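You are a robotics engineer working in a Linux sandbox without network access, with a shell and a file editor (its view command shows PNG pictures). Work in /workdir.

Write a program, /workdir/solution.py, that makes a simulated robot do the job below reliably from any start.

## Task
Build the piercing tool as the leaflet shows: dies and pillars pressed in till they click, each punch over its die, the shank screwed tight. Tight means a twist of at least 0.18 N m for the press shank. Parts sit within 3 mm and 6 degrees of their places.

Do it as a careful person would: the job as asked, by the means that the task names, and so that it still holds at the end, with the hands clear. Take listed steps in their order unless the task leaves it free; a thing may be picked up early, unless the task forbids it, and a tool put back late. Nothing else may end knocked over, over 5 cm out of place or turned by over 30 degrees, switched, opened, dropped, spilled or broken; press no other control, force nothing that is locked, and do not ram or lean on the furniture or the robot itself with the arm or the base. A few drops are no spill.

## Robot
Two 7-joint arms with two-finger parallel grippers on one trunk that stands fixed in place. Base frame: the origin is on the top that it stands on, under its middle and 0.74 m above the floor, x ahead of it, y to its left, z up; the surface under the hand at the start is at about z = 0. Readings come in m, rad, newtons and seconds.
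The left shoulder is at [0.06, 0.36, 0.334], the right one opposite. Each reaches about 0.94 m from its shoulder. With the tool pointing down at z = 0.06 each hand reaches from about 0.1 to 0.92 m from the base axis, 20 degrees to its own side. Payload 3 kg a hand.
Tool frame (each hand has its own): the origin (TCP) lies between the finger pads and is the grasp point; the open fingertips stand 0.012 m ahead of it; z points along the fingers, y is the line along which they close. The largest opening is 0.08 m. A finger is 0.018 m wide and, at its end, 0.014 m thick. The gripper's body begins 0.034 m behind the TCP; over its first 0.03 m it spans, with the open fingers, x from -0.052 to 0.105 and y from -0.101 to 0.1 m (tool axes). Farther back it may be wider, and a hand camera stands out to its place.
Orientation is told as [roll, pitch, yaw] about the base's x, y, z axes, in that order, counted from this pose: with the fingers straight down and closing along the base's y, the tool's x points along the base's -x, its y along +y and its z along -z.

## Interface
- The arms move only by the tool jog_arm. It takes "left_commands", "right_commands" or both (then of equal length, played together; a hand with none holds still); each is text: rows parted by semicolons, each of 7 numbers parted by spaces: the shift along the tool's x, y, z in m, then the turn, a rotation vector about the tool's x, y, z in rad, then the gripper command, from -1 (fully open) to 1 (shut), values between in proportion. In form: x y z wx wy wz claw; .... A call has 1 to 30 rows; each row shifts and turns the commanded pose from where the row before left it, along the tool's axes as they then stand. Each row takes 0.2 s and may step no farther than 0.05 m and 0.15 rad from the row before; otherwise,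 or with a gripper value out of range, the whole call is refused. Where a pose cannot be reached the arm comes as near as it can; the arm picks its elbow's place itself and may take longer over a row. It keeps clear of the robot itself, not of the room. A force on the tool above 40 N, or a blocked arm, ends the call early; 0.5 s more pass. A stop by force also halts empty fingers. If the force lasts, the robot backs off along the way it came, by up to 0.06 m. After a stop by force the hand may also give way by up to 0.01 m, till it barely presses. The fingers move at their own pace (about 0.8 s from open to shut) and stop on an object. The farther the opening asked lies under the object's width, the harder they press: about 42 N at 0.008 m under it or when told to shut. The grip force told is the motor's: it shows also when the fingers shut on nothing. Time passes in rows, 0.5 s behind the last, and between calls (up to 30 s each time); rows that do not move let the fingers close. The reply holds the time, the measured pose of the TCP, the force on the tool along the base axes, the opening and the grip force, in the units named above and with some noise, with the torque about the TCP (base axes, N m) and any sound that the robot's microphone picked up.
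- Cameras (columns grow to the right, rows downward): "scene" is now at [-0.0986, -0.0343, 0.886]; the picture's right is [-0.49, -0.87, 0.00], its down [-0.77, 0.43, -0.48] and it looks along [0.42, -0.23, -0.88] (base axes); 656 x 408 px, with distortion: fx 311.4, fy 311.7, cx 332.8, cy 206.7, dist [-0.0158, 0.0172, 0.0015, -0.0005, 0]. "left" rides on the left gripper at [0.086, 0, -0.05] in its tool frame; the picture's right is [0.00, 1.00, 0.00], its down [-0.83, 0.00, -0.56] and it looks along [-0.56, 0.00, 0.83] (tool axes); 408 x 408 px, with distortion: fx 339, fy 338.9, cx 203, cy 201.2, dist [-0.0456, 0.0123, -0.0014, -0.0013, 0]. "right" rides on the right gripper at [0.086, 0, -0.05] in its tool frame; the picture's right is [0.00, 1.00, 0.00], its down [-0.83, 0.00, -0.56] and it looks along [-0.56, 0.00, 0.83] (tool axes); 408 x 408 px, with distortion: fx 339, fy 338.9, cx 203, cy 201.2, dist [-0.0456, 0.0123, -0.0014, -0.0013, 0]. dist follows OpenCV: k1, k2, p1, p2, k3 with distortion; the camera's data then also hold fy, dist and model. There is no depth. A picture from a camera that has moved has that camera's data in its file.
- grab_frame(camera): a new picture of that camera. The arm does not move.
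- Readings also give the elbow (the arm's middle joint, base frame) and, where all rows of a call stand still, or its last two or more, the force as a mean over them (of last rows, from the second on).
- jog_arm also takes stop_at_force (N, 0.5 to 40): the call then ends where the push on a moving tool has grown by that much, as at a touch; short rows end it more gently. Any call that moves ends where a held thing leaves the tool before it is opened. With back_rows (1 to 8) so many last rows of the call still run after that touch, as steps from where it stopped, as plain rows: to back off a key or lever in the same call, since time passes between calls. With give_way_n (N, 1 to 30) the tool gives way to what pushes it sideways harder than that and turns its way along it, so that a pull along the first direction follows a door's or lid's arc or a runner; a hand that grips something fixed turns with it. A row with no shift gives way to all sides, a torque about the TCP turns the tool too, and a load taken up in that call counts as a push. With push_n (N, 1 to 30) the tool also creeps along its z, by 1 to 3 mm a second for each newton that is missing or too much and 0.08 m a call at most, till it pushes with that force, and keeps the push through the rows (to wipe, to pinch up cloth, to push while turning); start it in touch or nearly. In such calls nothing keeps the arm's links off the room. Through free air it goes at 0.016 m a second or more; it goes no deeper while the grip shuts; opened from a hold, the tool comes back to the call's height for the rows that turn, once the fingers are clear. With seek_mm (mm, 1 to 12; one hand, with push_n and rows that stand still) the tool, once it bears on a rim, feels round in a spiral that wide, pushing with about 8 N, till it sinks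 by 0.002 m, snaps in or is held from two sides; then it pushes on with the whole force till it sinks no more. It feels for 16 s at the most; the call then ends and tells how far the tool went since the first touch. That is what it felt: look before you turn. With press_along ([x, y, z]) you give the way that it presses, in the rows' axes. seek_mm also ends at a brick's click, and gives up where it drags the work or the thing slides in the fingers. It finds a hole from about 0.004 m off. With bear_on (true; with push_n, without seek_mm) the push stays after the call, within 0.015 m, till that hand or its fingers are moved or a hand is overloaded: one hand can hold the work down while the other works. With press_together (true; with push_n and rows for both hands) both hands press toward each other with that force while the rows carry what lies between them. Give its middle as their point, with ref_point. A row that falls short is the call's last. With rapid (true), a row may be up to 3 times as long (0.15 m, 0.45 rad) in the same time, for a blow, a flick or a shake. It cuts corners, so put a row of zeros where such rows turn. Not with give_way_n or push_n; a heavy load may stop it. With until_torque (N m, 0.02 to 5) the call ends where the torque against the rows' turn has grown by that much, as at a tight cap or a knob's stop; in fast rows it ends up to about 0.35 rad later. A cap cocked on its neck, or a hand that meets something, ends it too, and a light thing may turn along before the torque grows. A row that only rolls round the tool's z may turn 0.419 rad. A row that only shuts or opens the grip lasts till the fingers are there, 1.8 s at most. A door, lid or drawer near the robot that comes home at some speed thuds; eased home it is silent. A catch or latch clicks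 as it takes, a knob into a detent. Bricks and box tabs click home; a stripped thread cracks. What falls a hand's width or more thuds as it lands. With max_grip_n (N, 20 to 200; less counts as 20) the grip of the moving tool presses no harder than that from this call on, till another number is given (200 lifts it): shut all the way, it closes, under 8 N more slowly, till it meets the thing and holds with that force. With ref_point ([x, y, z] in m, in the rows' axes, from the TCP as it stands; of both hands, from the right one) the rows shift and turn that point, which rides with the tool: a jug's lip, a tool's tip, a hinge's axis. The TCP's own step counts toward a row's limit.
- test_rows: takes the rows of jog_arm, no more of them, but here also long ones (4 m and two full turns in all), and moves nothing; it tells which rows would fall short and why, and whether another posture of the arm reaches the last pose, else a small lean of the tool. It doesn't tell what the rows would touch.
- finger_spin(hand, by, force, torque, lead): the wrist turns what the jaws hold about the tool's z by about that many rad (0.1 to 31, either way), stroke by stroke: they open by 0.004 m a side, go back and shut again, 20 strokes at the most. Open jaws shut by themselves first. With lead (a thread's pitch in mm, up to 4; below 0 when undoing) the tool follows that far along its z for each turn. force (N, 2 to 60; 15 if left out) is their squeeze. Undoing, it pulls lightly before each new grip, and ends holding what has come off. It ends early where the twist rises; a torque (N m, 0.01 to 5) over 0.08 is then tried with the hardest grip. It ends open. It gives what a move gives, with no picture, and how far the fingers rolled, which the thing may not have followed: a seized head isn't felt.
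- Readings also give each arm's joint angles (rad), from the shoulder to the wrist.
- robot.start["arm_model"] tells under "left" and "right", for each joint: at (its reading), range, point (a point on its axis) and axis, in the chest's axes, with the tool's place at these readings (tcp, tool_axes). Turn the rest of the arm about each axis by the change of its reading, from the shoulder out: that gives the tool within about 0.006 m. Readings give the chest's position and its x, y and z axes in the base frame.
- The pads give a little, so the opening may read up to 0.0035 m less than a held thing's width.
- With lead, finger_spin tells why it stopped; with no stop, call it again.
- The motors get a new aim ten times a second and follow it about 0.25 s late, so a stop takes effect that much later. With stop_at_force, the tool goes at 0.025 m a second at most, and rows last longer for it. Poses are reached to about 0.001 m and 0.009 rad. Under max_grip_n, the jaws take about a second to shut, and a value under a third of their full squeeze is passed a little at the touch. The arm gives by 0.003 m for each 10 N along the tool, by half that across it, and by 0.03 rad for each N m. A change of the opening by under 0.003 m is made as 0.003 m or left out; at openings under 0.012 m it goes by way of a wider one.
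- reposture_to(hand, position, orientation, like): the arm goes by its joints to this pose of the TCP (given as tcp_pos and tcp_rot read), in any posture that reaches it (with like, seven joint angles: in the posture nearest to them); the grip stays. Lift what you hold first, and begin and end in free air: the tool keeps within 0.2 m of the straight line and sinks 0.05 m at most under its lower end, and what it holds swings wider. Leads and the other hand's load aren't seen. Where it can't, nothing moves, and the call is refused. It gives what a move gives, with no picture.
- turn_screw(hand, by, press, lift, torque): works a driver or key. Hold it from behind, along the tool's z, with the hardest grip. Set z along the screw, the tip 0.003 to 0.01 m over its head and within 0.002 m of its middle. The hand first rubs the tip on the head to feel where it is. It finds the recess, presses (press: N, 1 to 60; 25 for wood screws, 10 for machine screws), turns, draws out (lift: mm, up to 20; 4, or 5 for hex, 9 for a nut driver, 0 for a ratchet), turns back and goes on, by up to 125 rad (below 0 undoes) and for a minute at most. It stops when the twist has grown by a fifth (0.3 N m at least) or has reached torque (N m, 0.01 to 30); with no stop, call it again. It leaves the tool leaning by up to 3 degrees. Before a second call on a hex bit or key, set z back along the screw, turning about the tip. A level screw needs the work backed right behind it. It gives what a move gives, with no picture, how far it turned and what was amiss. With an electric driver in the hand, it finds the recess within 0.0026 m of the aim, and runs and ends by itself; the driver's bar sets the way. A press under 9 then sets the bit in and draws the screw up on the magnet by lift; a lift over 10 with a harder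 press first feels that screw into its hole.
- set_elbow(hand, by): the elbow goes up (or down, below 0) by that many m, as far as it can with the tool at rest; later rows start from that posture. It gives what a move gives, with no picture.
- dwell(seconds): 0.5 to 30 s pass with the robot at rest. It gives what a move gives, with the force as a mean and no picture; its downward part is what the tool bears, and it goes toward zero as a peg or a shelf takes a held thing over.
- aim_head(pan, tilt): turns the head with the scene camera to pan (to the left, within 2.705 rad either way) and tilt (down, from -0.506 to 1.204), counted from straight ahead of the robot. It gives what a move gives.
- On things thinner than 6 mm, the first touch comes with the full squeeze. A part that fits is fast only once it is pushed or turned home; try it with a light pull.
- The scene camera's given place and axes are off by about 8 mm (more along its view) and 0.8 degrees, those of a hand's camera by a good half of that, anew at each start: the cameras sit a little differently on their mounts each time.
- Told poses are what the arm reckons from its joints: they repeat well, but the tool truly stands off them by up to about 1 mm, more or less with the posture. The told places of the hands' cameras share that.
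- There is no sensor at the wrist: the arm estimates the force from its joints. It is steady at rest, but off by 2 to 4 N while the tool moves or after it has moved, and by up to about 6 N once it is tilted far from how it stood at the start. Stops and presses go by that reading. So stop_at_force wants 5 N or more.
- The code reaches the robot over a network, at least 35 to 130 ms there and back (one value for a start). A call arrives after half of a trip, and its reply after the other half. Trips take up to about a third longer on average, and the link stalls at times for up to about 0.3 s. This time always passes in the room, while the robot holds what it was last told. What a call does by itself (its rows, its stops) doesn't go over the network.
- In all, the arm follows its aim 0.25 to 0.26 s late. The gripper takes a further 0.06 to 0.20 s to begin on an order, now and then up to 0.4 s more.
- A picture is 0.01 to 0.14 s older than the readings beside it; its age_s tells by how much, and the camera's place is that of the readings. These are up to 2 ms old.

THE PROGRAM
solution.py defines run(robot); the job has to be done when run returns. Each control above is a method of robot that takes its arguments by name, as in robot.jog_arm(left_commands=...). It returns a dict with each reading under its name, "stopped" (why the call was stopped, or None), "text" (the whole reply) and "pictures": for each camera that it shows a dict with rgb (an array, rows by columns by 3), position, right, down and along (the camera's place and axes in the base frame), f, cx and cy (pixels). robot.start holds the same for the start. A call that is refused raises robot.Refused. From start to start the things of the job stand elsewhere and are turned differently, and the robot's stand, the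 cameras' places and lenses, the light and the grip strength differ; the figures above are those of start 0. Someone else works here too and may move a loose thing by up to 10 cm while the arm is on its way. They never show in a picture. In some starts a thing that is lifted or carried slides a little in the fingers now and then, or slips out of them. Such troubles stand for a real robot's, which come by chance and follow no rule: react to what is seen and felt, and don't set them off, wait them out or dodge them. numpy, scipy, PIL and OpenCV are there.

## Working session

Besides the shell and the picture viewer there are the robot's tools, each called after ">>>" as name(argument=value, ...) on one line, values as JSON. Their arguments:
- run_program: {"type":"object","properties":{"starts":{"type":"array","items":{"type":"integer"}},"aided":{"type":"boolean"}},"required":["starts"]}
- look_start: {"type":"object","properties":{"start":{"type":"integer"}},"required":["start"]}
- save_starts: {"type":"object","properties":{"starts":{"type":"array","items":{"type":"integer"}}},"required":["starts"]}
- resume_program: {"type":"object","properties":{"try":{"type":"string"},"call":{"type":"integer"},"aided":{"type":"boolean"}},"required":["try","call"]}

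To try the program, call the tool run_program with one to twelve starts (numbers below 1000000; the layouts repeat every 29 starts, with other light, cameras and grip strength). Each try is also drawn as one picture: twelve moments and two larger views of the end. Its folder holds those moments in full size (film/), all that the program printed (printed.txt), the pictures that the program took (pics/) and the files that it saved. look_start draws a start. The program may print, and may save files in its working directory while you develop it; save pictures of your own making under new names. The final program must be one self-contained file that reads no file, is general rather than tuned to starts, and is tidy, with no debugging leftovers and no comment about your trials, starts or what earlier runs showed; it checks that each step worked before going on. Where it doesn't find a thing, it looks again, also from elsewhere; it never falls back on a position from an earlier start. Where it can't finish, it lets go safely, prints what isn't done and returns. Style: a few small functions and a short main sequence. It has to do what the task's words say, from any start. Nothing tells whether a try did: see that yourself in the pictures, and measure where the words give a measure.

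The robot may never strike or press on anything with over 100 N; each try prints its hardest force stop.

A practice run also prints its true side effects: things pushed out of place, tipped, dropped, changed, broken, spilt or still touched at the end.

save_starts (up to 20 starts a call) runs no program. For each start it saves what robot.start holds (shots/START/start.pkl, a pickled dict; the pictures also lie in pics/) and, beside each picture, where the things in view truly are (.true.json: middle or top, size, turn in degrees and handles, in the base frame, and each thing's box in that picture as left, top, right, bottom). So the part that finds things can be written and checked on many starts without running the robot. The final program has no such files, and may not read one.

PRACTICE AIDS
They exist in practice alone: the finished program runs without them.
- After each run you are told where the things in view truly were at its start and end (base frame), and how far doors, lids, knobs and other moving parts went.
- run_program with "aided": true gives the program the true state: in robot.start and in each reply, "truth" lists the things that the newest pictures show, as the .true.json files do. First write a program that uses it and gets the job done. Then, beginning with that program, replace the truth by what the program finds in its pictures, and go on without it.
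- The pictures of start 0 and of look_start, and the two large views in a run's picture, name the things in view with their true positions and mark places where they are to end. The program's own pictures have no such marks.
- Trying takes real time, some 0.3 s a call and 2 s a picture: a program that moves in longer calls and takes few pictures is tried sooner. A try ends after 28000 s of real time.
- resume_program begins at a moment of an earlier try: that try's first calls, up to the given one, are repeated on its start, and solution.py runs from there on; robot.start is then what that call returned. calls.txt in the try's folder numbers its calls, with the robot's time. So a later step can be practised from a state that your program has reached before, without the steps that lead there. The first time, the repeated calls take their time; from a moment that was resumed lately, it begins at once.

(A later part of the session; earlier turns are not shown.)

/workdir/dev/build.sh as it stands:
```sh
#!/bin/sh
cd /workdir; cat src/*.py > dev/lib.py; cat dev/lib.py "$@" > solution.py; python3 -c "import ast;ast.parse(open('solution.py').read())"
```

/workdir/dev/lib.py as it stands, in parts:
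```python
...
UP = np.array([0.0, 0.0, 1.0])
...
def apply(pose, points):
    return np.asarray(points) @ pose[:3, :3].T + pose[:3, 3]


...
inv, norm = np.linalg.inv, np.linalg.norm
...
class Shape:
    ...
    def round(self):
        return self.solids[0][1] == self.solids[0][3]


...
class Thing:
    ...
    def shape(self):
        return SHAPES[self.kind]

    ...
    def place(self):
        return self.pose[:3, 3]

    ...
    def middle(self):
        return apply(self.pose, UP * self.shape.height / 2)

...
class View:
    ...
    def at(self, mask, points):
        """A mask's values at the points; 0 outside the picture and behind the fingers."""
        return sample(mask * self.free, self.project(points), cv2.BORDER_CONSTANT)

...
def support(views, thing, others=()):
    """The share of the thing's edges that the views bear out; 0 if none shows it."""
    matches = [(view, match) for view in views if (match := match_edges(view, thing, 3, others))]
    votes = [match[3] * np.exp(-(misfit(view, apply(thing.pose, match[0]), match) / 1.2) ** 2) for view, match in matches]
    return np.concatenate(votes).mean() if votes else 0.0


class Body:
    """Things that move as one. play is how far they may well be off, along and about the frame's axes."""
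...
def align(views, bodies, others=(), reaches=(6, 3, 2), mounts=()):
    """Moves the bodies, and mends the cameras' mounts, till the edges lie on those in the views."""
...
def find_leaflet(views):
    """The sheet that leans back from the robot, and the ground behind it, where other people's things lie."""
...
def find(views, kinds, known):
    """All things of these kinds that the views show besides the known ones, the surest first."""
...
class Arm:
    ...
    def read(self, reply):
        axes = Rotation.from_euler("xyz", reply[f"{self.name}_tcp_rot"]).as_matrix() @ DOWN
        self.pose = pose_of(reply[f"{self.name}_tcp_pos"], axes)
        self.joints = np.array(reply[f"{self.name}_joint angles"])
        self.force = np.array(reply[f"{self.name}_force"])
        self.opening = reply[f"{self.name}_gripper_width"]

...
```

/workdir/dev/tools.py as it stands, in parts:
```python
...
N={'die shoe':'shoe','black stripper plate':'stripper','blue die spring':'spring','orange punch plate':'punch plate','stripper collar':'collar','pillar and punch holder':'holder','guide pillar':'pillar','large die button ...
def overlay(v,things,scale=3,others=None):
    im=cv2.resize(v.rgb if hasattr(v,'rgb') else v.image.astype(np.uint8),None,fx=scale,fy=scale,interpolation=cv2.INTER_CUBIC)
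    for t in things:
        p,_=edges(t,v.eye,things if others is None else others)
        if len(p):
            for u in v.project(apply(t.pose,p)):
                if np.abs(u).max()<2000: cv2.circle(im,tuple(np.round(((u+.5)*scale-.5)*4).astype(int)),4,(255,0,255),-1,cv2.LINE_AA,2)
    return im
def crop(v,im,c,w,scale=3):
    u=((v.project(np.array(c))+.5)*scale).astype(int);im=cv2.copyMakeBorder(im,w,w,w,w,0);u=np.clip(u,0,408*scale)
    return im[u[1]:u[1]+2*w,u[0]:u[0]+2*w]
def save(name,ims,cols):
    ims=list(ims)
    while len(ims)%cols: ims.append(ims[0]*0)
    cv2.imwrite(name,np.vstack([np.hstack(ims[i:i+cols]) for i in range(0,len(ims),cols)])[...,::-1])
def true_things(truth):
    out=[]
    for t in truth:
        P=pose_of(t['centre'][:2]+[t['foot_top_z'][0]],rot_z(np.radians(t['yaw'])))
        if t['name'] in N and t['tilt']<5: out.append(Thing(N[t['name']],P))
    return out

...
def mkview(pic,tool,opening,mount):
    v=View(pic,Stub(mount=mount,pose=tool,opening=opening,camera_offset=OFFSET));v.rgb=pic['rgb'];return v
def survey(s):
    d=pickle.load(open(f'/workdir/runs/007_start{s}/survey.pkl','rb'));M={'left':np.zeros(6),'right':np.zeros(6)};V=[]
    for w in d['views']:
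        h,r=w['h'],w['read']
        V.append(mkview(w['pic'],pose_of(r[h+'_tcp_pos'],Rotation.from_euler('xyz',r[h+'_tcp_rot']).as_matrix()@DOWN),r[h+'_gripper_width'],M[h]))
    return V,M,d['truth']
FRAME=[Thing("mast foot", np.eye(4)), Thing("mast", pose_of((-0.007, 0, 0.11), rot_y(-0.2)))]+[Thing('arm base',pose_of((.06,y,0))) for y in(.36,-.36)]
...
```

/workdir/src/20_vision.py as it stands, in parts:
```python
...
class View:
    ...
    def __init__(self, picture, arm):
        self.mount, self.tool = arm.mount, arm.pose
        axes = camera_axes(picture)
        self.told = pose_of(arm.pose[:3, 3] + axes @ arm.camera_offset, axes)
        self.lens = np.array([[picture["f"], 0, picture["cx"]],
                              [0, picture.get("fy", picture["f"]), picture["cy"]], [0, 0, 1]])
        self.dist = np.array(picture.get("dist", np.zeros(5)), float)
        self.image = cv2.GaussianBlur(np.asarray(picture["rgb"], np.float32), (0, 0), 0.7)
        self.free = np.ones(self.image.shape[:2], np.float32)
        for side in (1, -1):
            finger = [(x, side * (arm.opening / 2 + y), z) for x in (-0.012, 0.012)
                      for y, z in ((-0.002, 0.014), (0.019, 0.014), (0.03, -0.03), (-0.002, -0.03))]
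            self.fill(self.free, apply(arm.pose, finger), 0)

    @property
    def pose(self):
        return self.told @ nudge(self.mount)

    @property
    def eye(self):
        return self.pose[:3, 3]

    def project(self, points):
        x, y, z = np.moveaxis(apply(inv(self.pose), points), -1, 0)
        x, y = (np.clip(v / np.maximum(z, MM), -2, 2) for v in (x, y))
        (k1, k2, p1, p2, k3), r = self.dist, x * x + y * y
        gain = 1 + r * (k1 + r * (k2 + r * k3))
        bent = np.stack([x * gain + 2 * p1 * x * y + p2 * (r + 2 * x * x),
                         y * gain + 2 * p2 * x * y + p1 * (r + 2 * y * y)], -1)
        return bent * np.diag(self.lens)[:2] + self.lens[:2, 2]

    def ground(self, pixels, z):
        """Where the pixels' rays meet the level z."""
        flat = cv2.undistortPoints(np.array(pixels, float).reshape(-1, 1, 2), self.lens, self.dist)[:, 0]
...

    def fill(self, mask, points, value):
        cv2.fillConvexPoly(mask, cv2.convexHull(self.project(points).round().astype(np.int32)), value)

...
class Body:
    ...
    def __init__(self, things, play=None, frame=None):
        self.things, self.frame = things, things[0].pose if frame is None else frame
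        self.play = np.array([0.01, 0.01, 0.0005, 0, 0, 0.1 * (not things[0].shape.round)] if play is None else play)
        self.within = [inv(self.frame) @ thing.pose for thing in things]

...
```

```bash
cd /workdir; cat > tmp/t.py <<'E'
import sys;sys.path.insert(0,'dev')
from tools import *
np.set_printoptions(suppress=True,linewidth=200)
V,M,truth=survey(2);T=true_things(truth);t1=time.time()
L=find_leaflet(V)
F=find(V,['shoe','punch plate','holder'],FRAME+L)
for k in range(3):
    align(V,[Body([f]) for f in F],FRAME+L+F,(12,8,4,2),list(M.values()))
    print([(m*1e3).round(1) for m in M.values()])
    for f in F:
        m=[t for t in T if t.kind==f.kind][0];print(f.kind,((f.place-m.place)*1e3).round(1),[round(support([v],f,FRAME+L),2) for v in V])
sel=sorted(V,key=lambda v:-sum(v.at(1,f.middle[None])[0] for f in F))[:4]
save('tmp/a.png',[overlay(v,F+L[:1],2) for v in sel],2)
E
python3 tmp/t.py
```

```text
[array([-3.6, -0.1, -3.3,  2.6,  2.5,  3.4]), array([-3.6,  0.2,  2. ,  1.5,  8.2, -3.8])]
shoe [ 0.3  0.1 -8.3] [np.float64(0.71), 0.0, np.float64(0.68), np.float64(0.62), np.float64(0.76), np.float64(0.54), 0.0, 0.0, 0.0, 0.0, 0.0, np.float64(0.66)]
punch plate [-0.9  0.1 -7.7] [0.0, 0.0, np.float64(0.77), np.float64(0.71), np.float64(0.7), np.float64(0.76), 0.0, 0.0, np.float64(0.76), np.float64(0.68), np.float64(0.75), np.float64(0.77)]
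holder [ 0.8 -0.4 -7.9] [np.float64(0.5), np.float64(0.48), np.float64(0.65), np.float64(0.49), 0.0, 0.0, 0.0, 0.0, 0.0, 0.0, 0.0, np.float64(0.66)]
[array([-3.8,  0. , -3.2,  3. ,  2.9,  3.4]), array([-3.8,  0.1,  2.1,  1.2,  8.5, -3.7])]
shoe [ 0.3  0.1 -8.2] [np.float64(0.71), 0.0, np.float64(0.68), np.float64(0.62), np.float64(0.76), np.float64(0.53), 0.0, 0.0, 0.0, 0.0, 0.0, np.float64(0.67)]
punch plate [-0.9  0.1 -7.9] [0.0, 0.0, np.float64(0.77), np.float64(0.71), np.float64(0.7), np.float64(0.76), 0.0, 0.0, np.float64(0.76), np.float64(0.68), np.float64(0.76), np.float64(0.77)]
holder [ 0.7 -0.4 -7.9] [np.float64(0.5), np.float64(0.48), np.float64(0.65), np.float64(0.49), 0.0, 0.0, 0.0, 0.0, 0.0, 0.0, 0.0, np.float64(0.66)]
[array([-3.8,  0.1, -3.2,  3.1,  3.1,  3.4]), array([-3.8,  0.1,  2.2,  1.2,  8.5, -3.7])]
shoe [ 0.3  0.1 -8.1] [np.float64(0.71), 0.0, np.float64(0.68), np.float64(0.62), np.float64(0.76), np.float64(0.54), 0.0, 0.0, 0.0, 0.0, 0.0, np.float64(0.66)]
punch plate [-0.9  0.1 -7.9] [0.0, 0.0, np.float64(0.77), np.float64(0.71), np.float64(0.7), np.float64(0.76), 0.0, 0.0, np.float64(0.76), np.float64(0.68), np.float64(0.76), np.float64(0.77)]
holder [ 0.7 -0.4 -7.9] [np.float64(0.5), np.float64(0.48), np.float64(0.65), np.float64(0.49), 0.0, 0.0, 0.0, 0.0, 0.0, 0.0, 0.0, np.float64(0.66)]
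```

View /workdir/tmp/a.png

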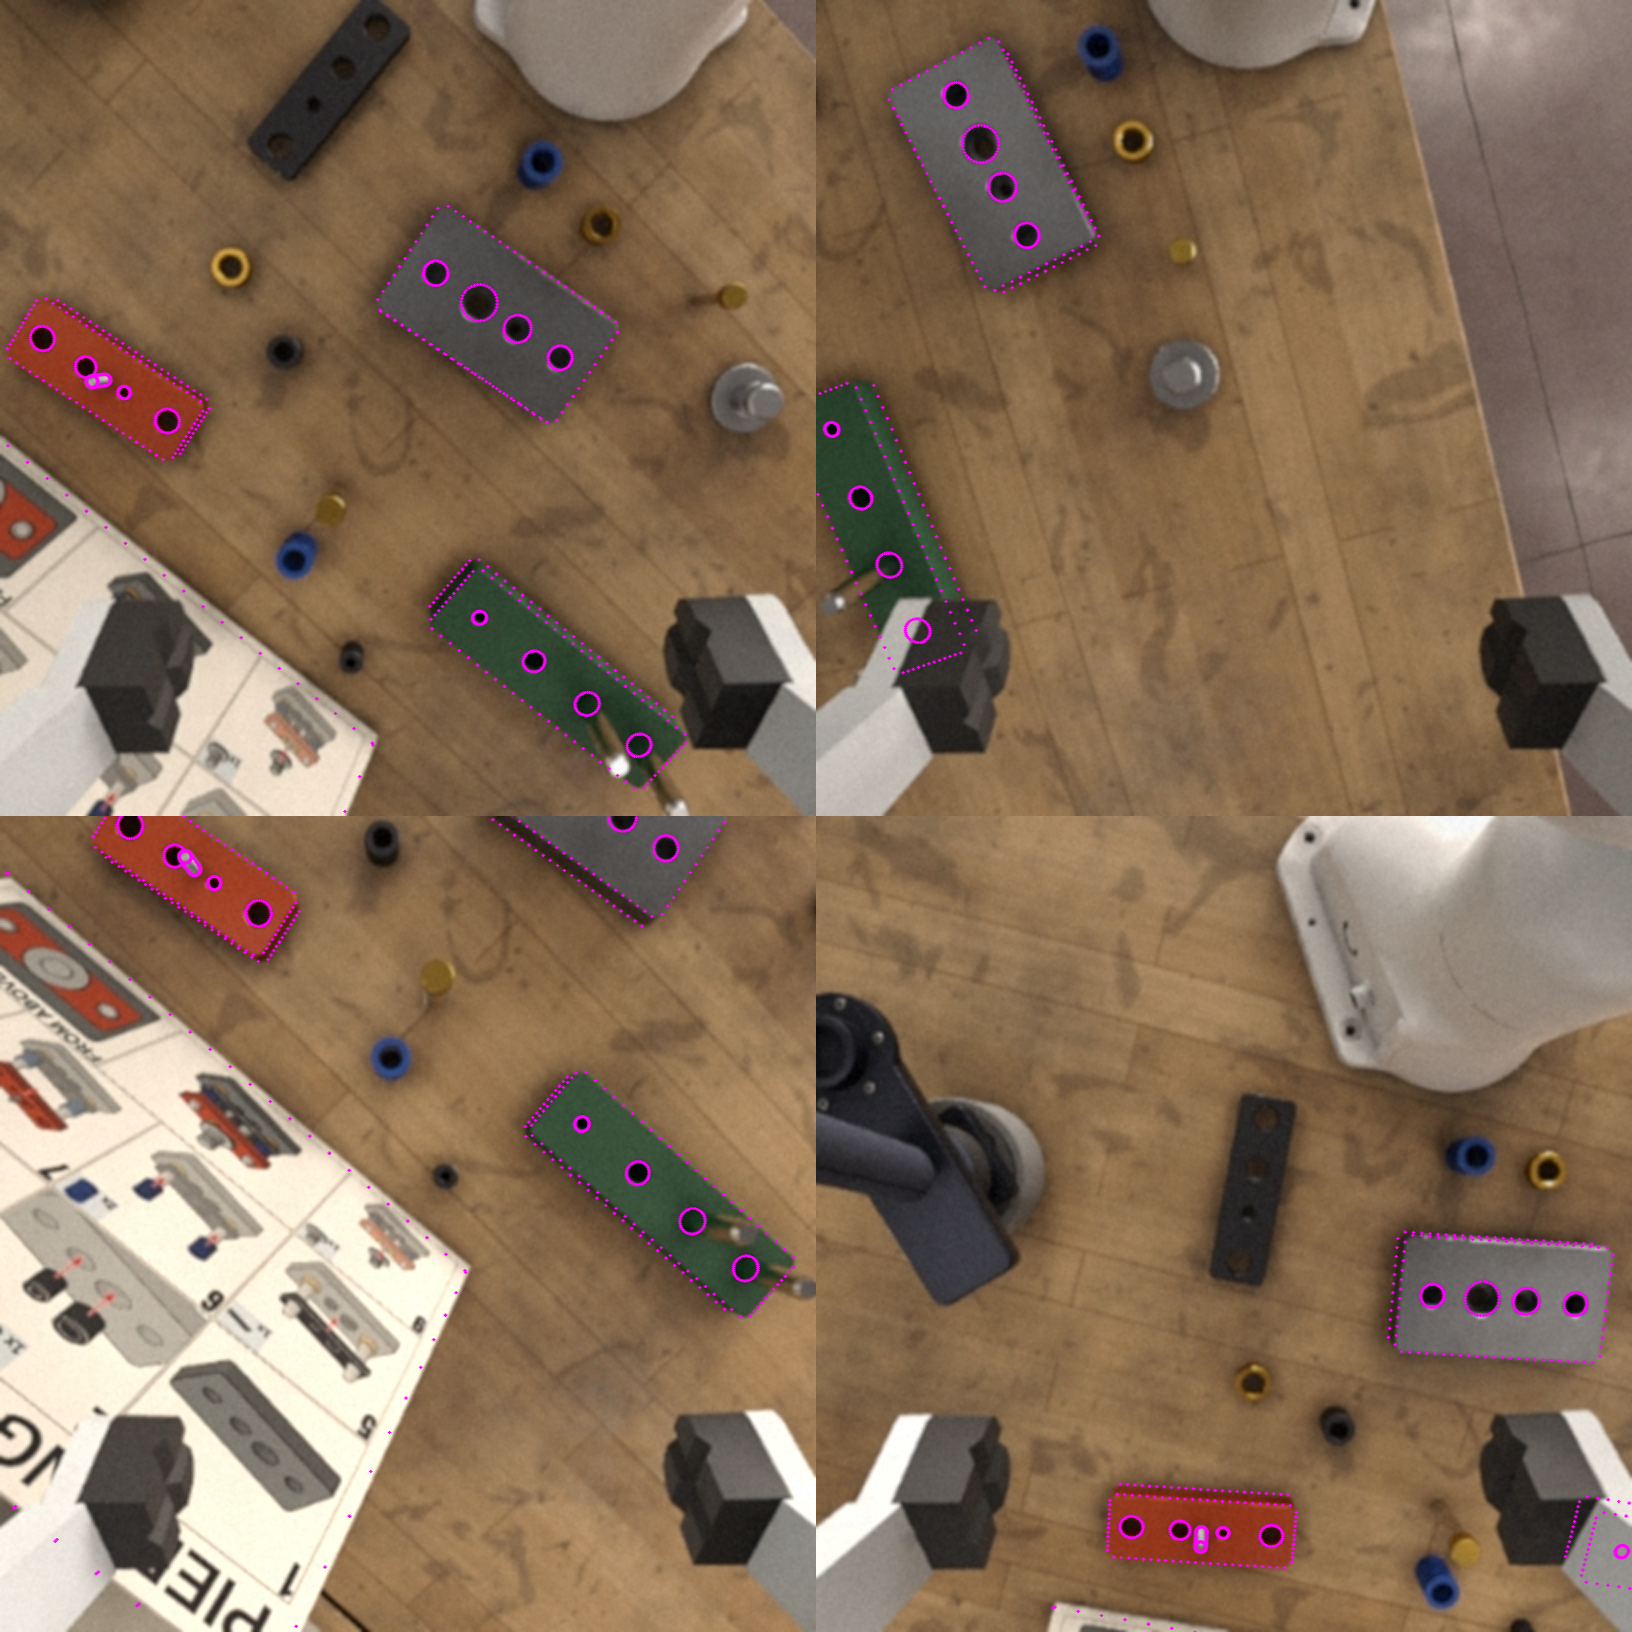

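```bash
cd /workdir; sed -i 's/\[0.01, 0.01, 0.0005, 0, 0, 0.1 \* (not/[0.01, 0.01, 0, 0, 0, 0.1 * (not/' src/20_vision.py; sh dev/build.sh; cat > tmp/t.py <<'E'
import sys;sys.path.insert(0,'dev')
from tools import *
np.set_printoptions(suppress=True,linewidth=200)
LOG=pickle.load(open('runs/008_start9/log.pkl','rb'))
M={'left':np.zeros(6),'right':np.zeros(6)}
V=[mkview(e['pic'],e['tool'],e['opening'],M[e['h']]) for e in LOG]
for h,k in(('left','shoe'),('right','punch plate')):
    C=[v for v,e in zip(V,LOG) if e['tag']=='cal' and e['h']==h]
    F=find(C[3:4],[k],FRAME)
    align(C,[Body(F)],FRAME,(20,12,6,3,2),[M[h]]);print(h,(M[h]*1e3).round(1),F[0].place.round(4),[round(support([v],F[0]),2) for v in C])
ims=[]
for i in(8,14,20,26,38,50,56):
    kind=LOG[i]['tag'][:-5];v=V[i]
    part=[Thing(k,p.copy()) for k,p in LOG[i]['things'] if k==kind];part=min(part,key=lambda t:norm(t.place-v.tool[:3,3]))
    P0=part.pose.copy()
    align(V[i-2:i],[Body([part])],(),(10,5,3,2));G=inv(v.tool)@part.pose
    print(kind,'two views: in tool',(G[:3,3]*1e3).round(1))
    for j in(i,i+1,i+2):
        v=V[j];part.pose=v.tool@G
        align([v],[Body([part],[.003,.002,.001,.01,.1,.02*(not part.shape.round)],v.tool)],(),(10,5,3,2))
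        G2=inv(v.tool)@part.pose
        tr=[t for t in LOG[j]['truth'] if N.get(t['name'])==kind];tr=min(tr,key=lambda t:norm(t['centre']-part.middle)) if tr else None
        print('   ',(G2[:3,3]*1e3).round(1),(Rotation.from_matrix(G2[:3,:3]@G[:3,:3].T).as_rotvec()*1e3).round(0),'sup %.2f'%support([v],part),tr and ((part.middle-tr['centre'])*1e3).round(1),tr and tr['tilt'])
        if j==i+2:
            im=overlay(v,[part],2);im[cv2.resize(v.free,None,fx=2,fy=2)<.5,1]=90;ims.append(im[200:,150:666])
save('tmp/a.png',ims,4)
E
python3 tmp/t.py
```

```text
left [ 1.7 -0.2  0.4 -1.9 -2.3 -2. ] [ 0.3327 -0.2291  0.    ] [np.float64(0.14), np.float64(0.04), np.float64(0.68), np.float64(0.7), np.float64(0.05), np.float64(0.15)]
right [-1.1  3.3 -2.1 -1.2 -2.6  0.2] [ 0.5156 -0.335   0.    ] [np.float64(0.75), np.float64(0.75), np.float64(0.75), np.float64(0.78), np.float64(0.74), np.float64(0.84)]
large die two views: in tool [ 4.4  1.7 22.6]
    [ 0.2  1.6 22.7] [   0. -151.   -0.] sup 0.22 [-7.4 -3.5  0.3] 0
    [ 8.7  2.6 21.3] [  4. 212.   0.] sup 0.34 [ 2.2 -2.4 -1.3] 0
    [ 9.6  1.8 21.2] [ -3. 206.  -0.] sup 0.29 [ 0.9 -2.1 -1.3] 0
small die two views: in tool [ 5.7  1.4 22.3]
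    [ 2.1  1.5 23.1] [   0. -200.    0.] sup 0.22 [ 2.7  4.  -0.6] 0
    [ 9.   1.5 21.6] [  1. 123.   0.] sup 0.31 [ 1.3 -0.7 -0.2] 0
    [ 6.7  1.5 22.1] [ 1. 27. -0.] sup 0.32 [ 1.3 -2.3  0. ] 1
pillar two views: in tool [-0.9  3.4 80.8]
    [-2.8  4.9 81.7] [  7. -61.   0.] sup 0.25 [-3.7 -3.6 -0.9] 0
    [ 8.5  6.  80.2] [-8. 98. -0.] sup 0.54 [ 4.6  2.4 -0.1] 0
    [ 9.1  5.9 79. ] [-2. 46. -0.] sup 0.57 [5.8 4.9 1.4] 0
pillar two views: in tool [-0.7  3.8 80.1]
    [-2.2  5.2 80.3] [  2. -40.  -0.] sup 0.23 [ 4.3  2.1 -0.2] 0
    [ 6.6  4.7 80.6] [17. 63. -0.] sup 0.29 [ 5.6 -7.1 -1.7] 14
    [ 2.8  4.7 80.7] [15. 36.  0.] sup 0.39 [ 4.5 -9.7 -1.2] 14
collar two views: in tool [-5.3  0.4 16.3]
    [-5.1  2.1 16.8] [ -1. 132.   0.] sup 0.18 [-1.1  2.6 -0.6] 0
    [-9.9 -0.2 14.7] [  -1. -295.    0.] sup 0.39 [ 1.  -0.2 -0.9] 0
    [-9.1  0.  14.4] [  -0. -274.   -0.] sup 0.36 [0.2 0.3 0.1] 0
stripper two views: in tool [ 4.3 -1.4 16.1]
    [ 1.5 -0.  16.8] [ 0. -7. 15.] sup 0.50 [ 0.3 -0.5  0.2] 0
    [ 2.5 -0.3 15.8] [4. 1. 9.] sup 0.56 [ 2.2 -1.1  1.3] 0
    [ 1.2  0.1 16.9] [ 1. -8. 19.] sup 0.54 [-0.2  0.8  0.6] 1
spring two views: in tool [ 8.1 -2.  25.7]
    [ 9.1  0.1 24.3] [ 1. -0. -0.] sup 0.83 [ 0.6 -0.5  1.1] 0
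    [ 9.1  0.1 24.3] [3. 4. 0.] sup 0.88 [ 0.1 -0.5  0.2] 0
    [ 4.2 -0.9 28. ] [ -2. -35.   0.] sup 0.30 [-4.9 -1.5 -3.7] 1
```

View /workdir/tmp/a.png

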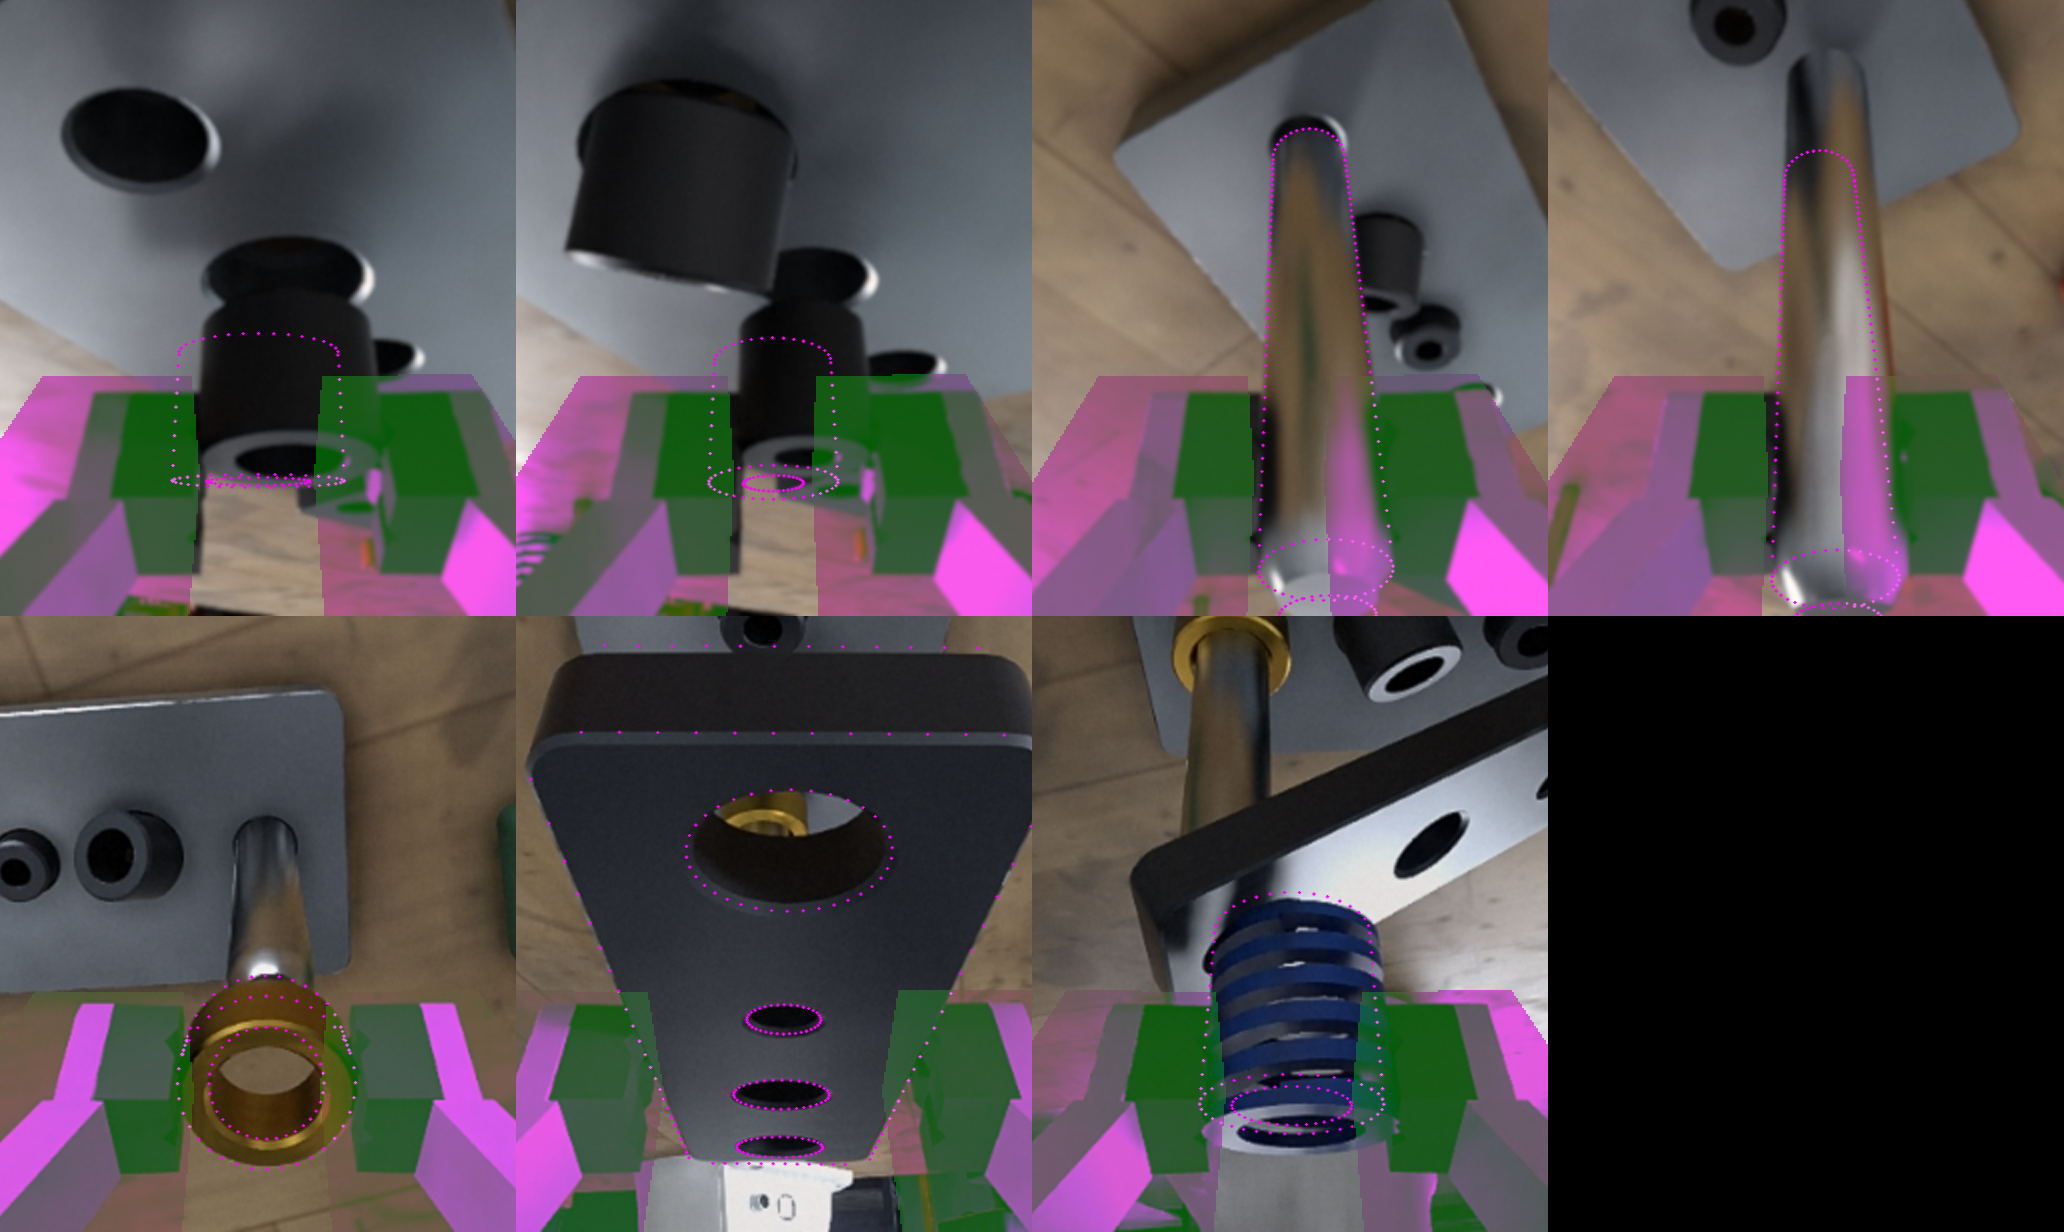

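```bash
cd /workdir; python3 - <<'E'
s=open('src/20_vision.py').read()
a=s.index("        self.free = np.ones"); b=s.index("    @property\n    def pose")
s=s[:a]+"\n"+s[b:]
s=s.replace("self.mount, self.tool = arm.mount, arm.pose","self.mount, self.tool, self.opening = arm.mount, arm.pose, arm.opening")
s=s.replace('''    def project(self''','''    @property
    def free(self):
        """1 where the fingers do not hide the picture."""
        mask = np.ones(self.image.shape[:2], np.float32)
        finger = np.array([(x, y + self.opening / 2, z) for x in (-0.01, 0.01)
                           for y, z in ((0.001, 0.013), (0.017, 0.013), (0.03, -0.03), (0.001, -0.03))])
        for side in (1, -1):
            corners = self.project(apply(self.tool, finger * [1, side, 1])).round().astype(np.int32)
            cv2.fillConvexPoly(mask, cv2.convexHull(corners), 0)
        return mask

    def project(self''')
a=s.index("    def fill("); b=s.index("    def at(")
s=s[:a]+s[b:]
open('src/20_vision.py','w').write(s)
E
sh dev/build.sh; cat > tmp/c8.py <<'E'
import sys;sys.path.insert(0,'dev')
from tools import *
np.set_printoptions(suppress=True,linewidth=200)
LOG=pickle.load(open('runs/008_start9/log.pkl','rb'))
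M={'left':np.zeros(6),'right':np.zeros(6)}
V=[mkview(e['pic'],e['tool'],e['opening'],M[e['h']]) for e in LOG]
for h,k in(('left','shoe'),('right','punch plate')):
    C=[v for v,e in zip(V,LOG) if e['tag']=='cal' and e['h']==h][::-1]
    F=find(C[:1],[k],FRAME)
    for n in(3,6): align(C[:n],[Body(F)],FRAME,(20,12,6,3,2),[M[h]])
    print(h,(M[h]*1e3).round(1),F[0].place.round(4),np.round([support([v],F[0]) for v in C],2))
E
cat > tmp/t.py <<'E'
exec(open('tmp/c8.py').read())
ims=[]
for i in(8,14,20,38,56):
    kind=LOG[i]['tag'][:-5];v=V[i]
    part=[Thing(k,p.copy()) for k,p in LOG[i]['things'] if k==kind];part=min(part,key=lambda t:norm(t.place-v.tool[:3,3]))
    align(V[i-2:i-1],[Body([part])],(),(10,5,3,2));G=inv(v.tool)@part.pose
    for j in(i-1,i+1):
        v=V[j]
        if j>i: part.pose=v.tool@G;align([v],[Body([part],[.002,.002,0,0,0,0],v.tool)],(),(10,5,3,2))
        v.rgb=(255*(v.rgb/255.)**.6).astype(np.uint8)
        c=part.place if kind=='pillar' and j>i else apply(part.pose,UP*.09) if kind=='pillar' else part.middle
        ims.append(crop(v,overlay(v,[part],4),c,200,4))
save('tmp/a.png',ims[::2]+ims[1::2],5)
E
python3 tmp/t.py
```

```text
left [ 0.5  0.1 -0.6 -0.5 -0.8 -0.6] [ 0.342  -0.2429  0.    ] [0.6  0.04 0.26 0.2  0.04 0.57]
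right [-1.1  3.3 -2.1 -1.2 -2.6  0.2] [ 0.5156 -0.335   0.    ] [0.84 0.74 0.78 0.75 0.76 0.75]
```

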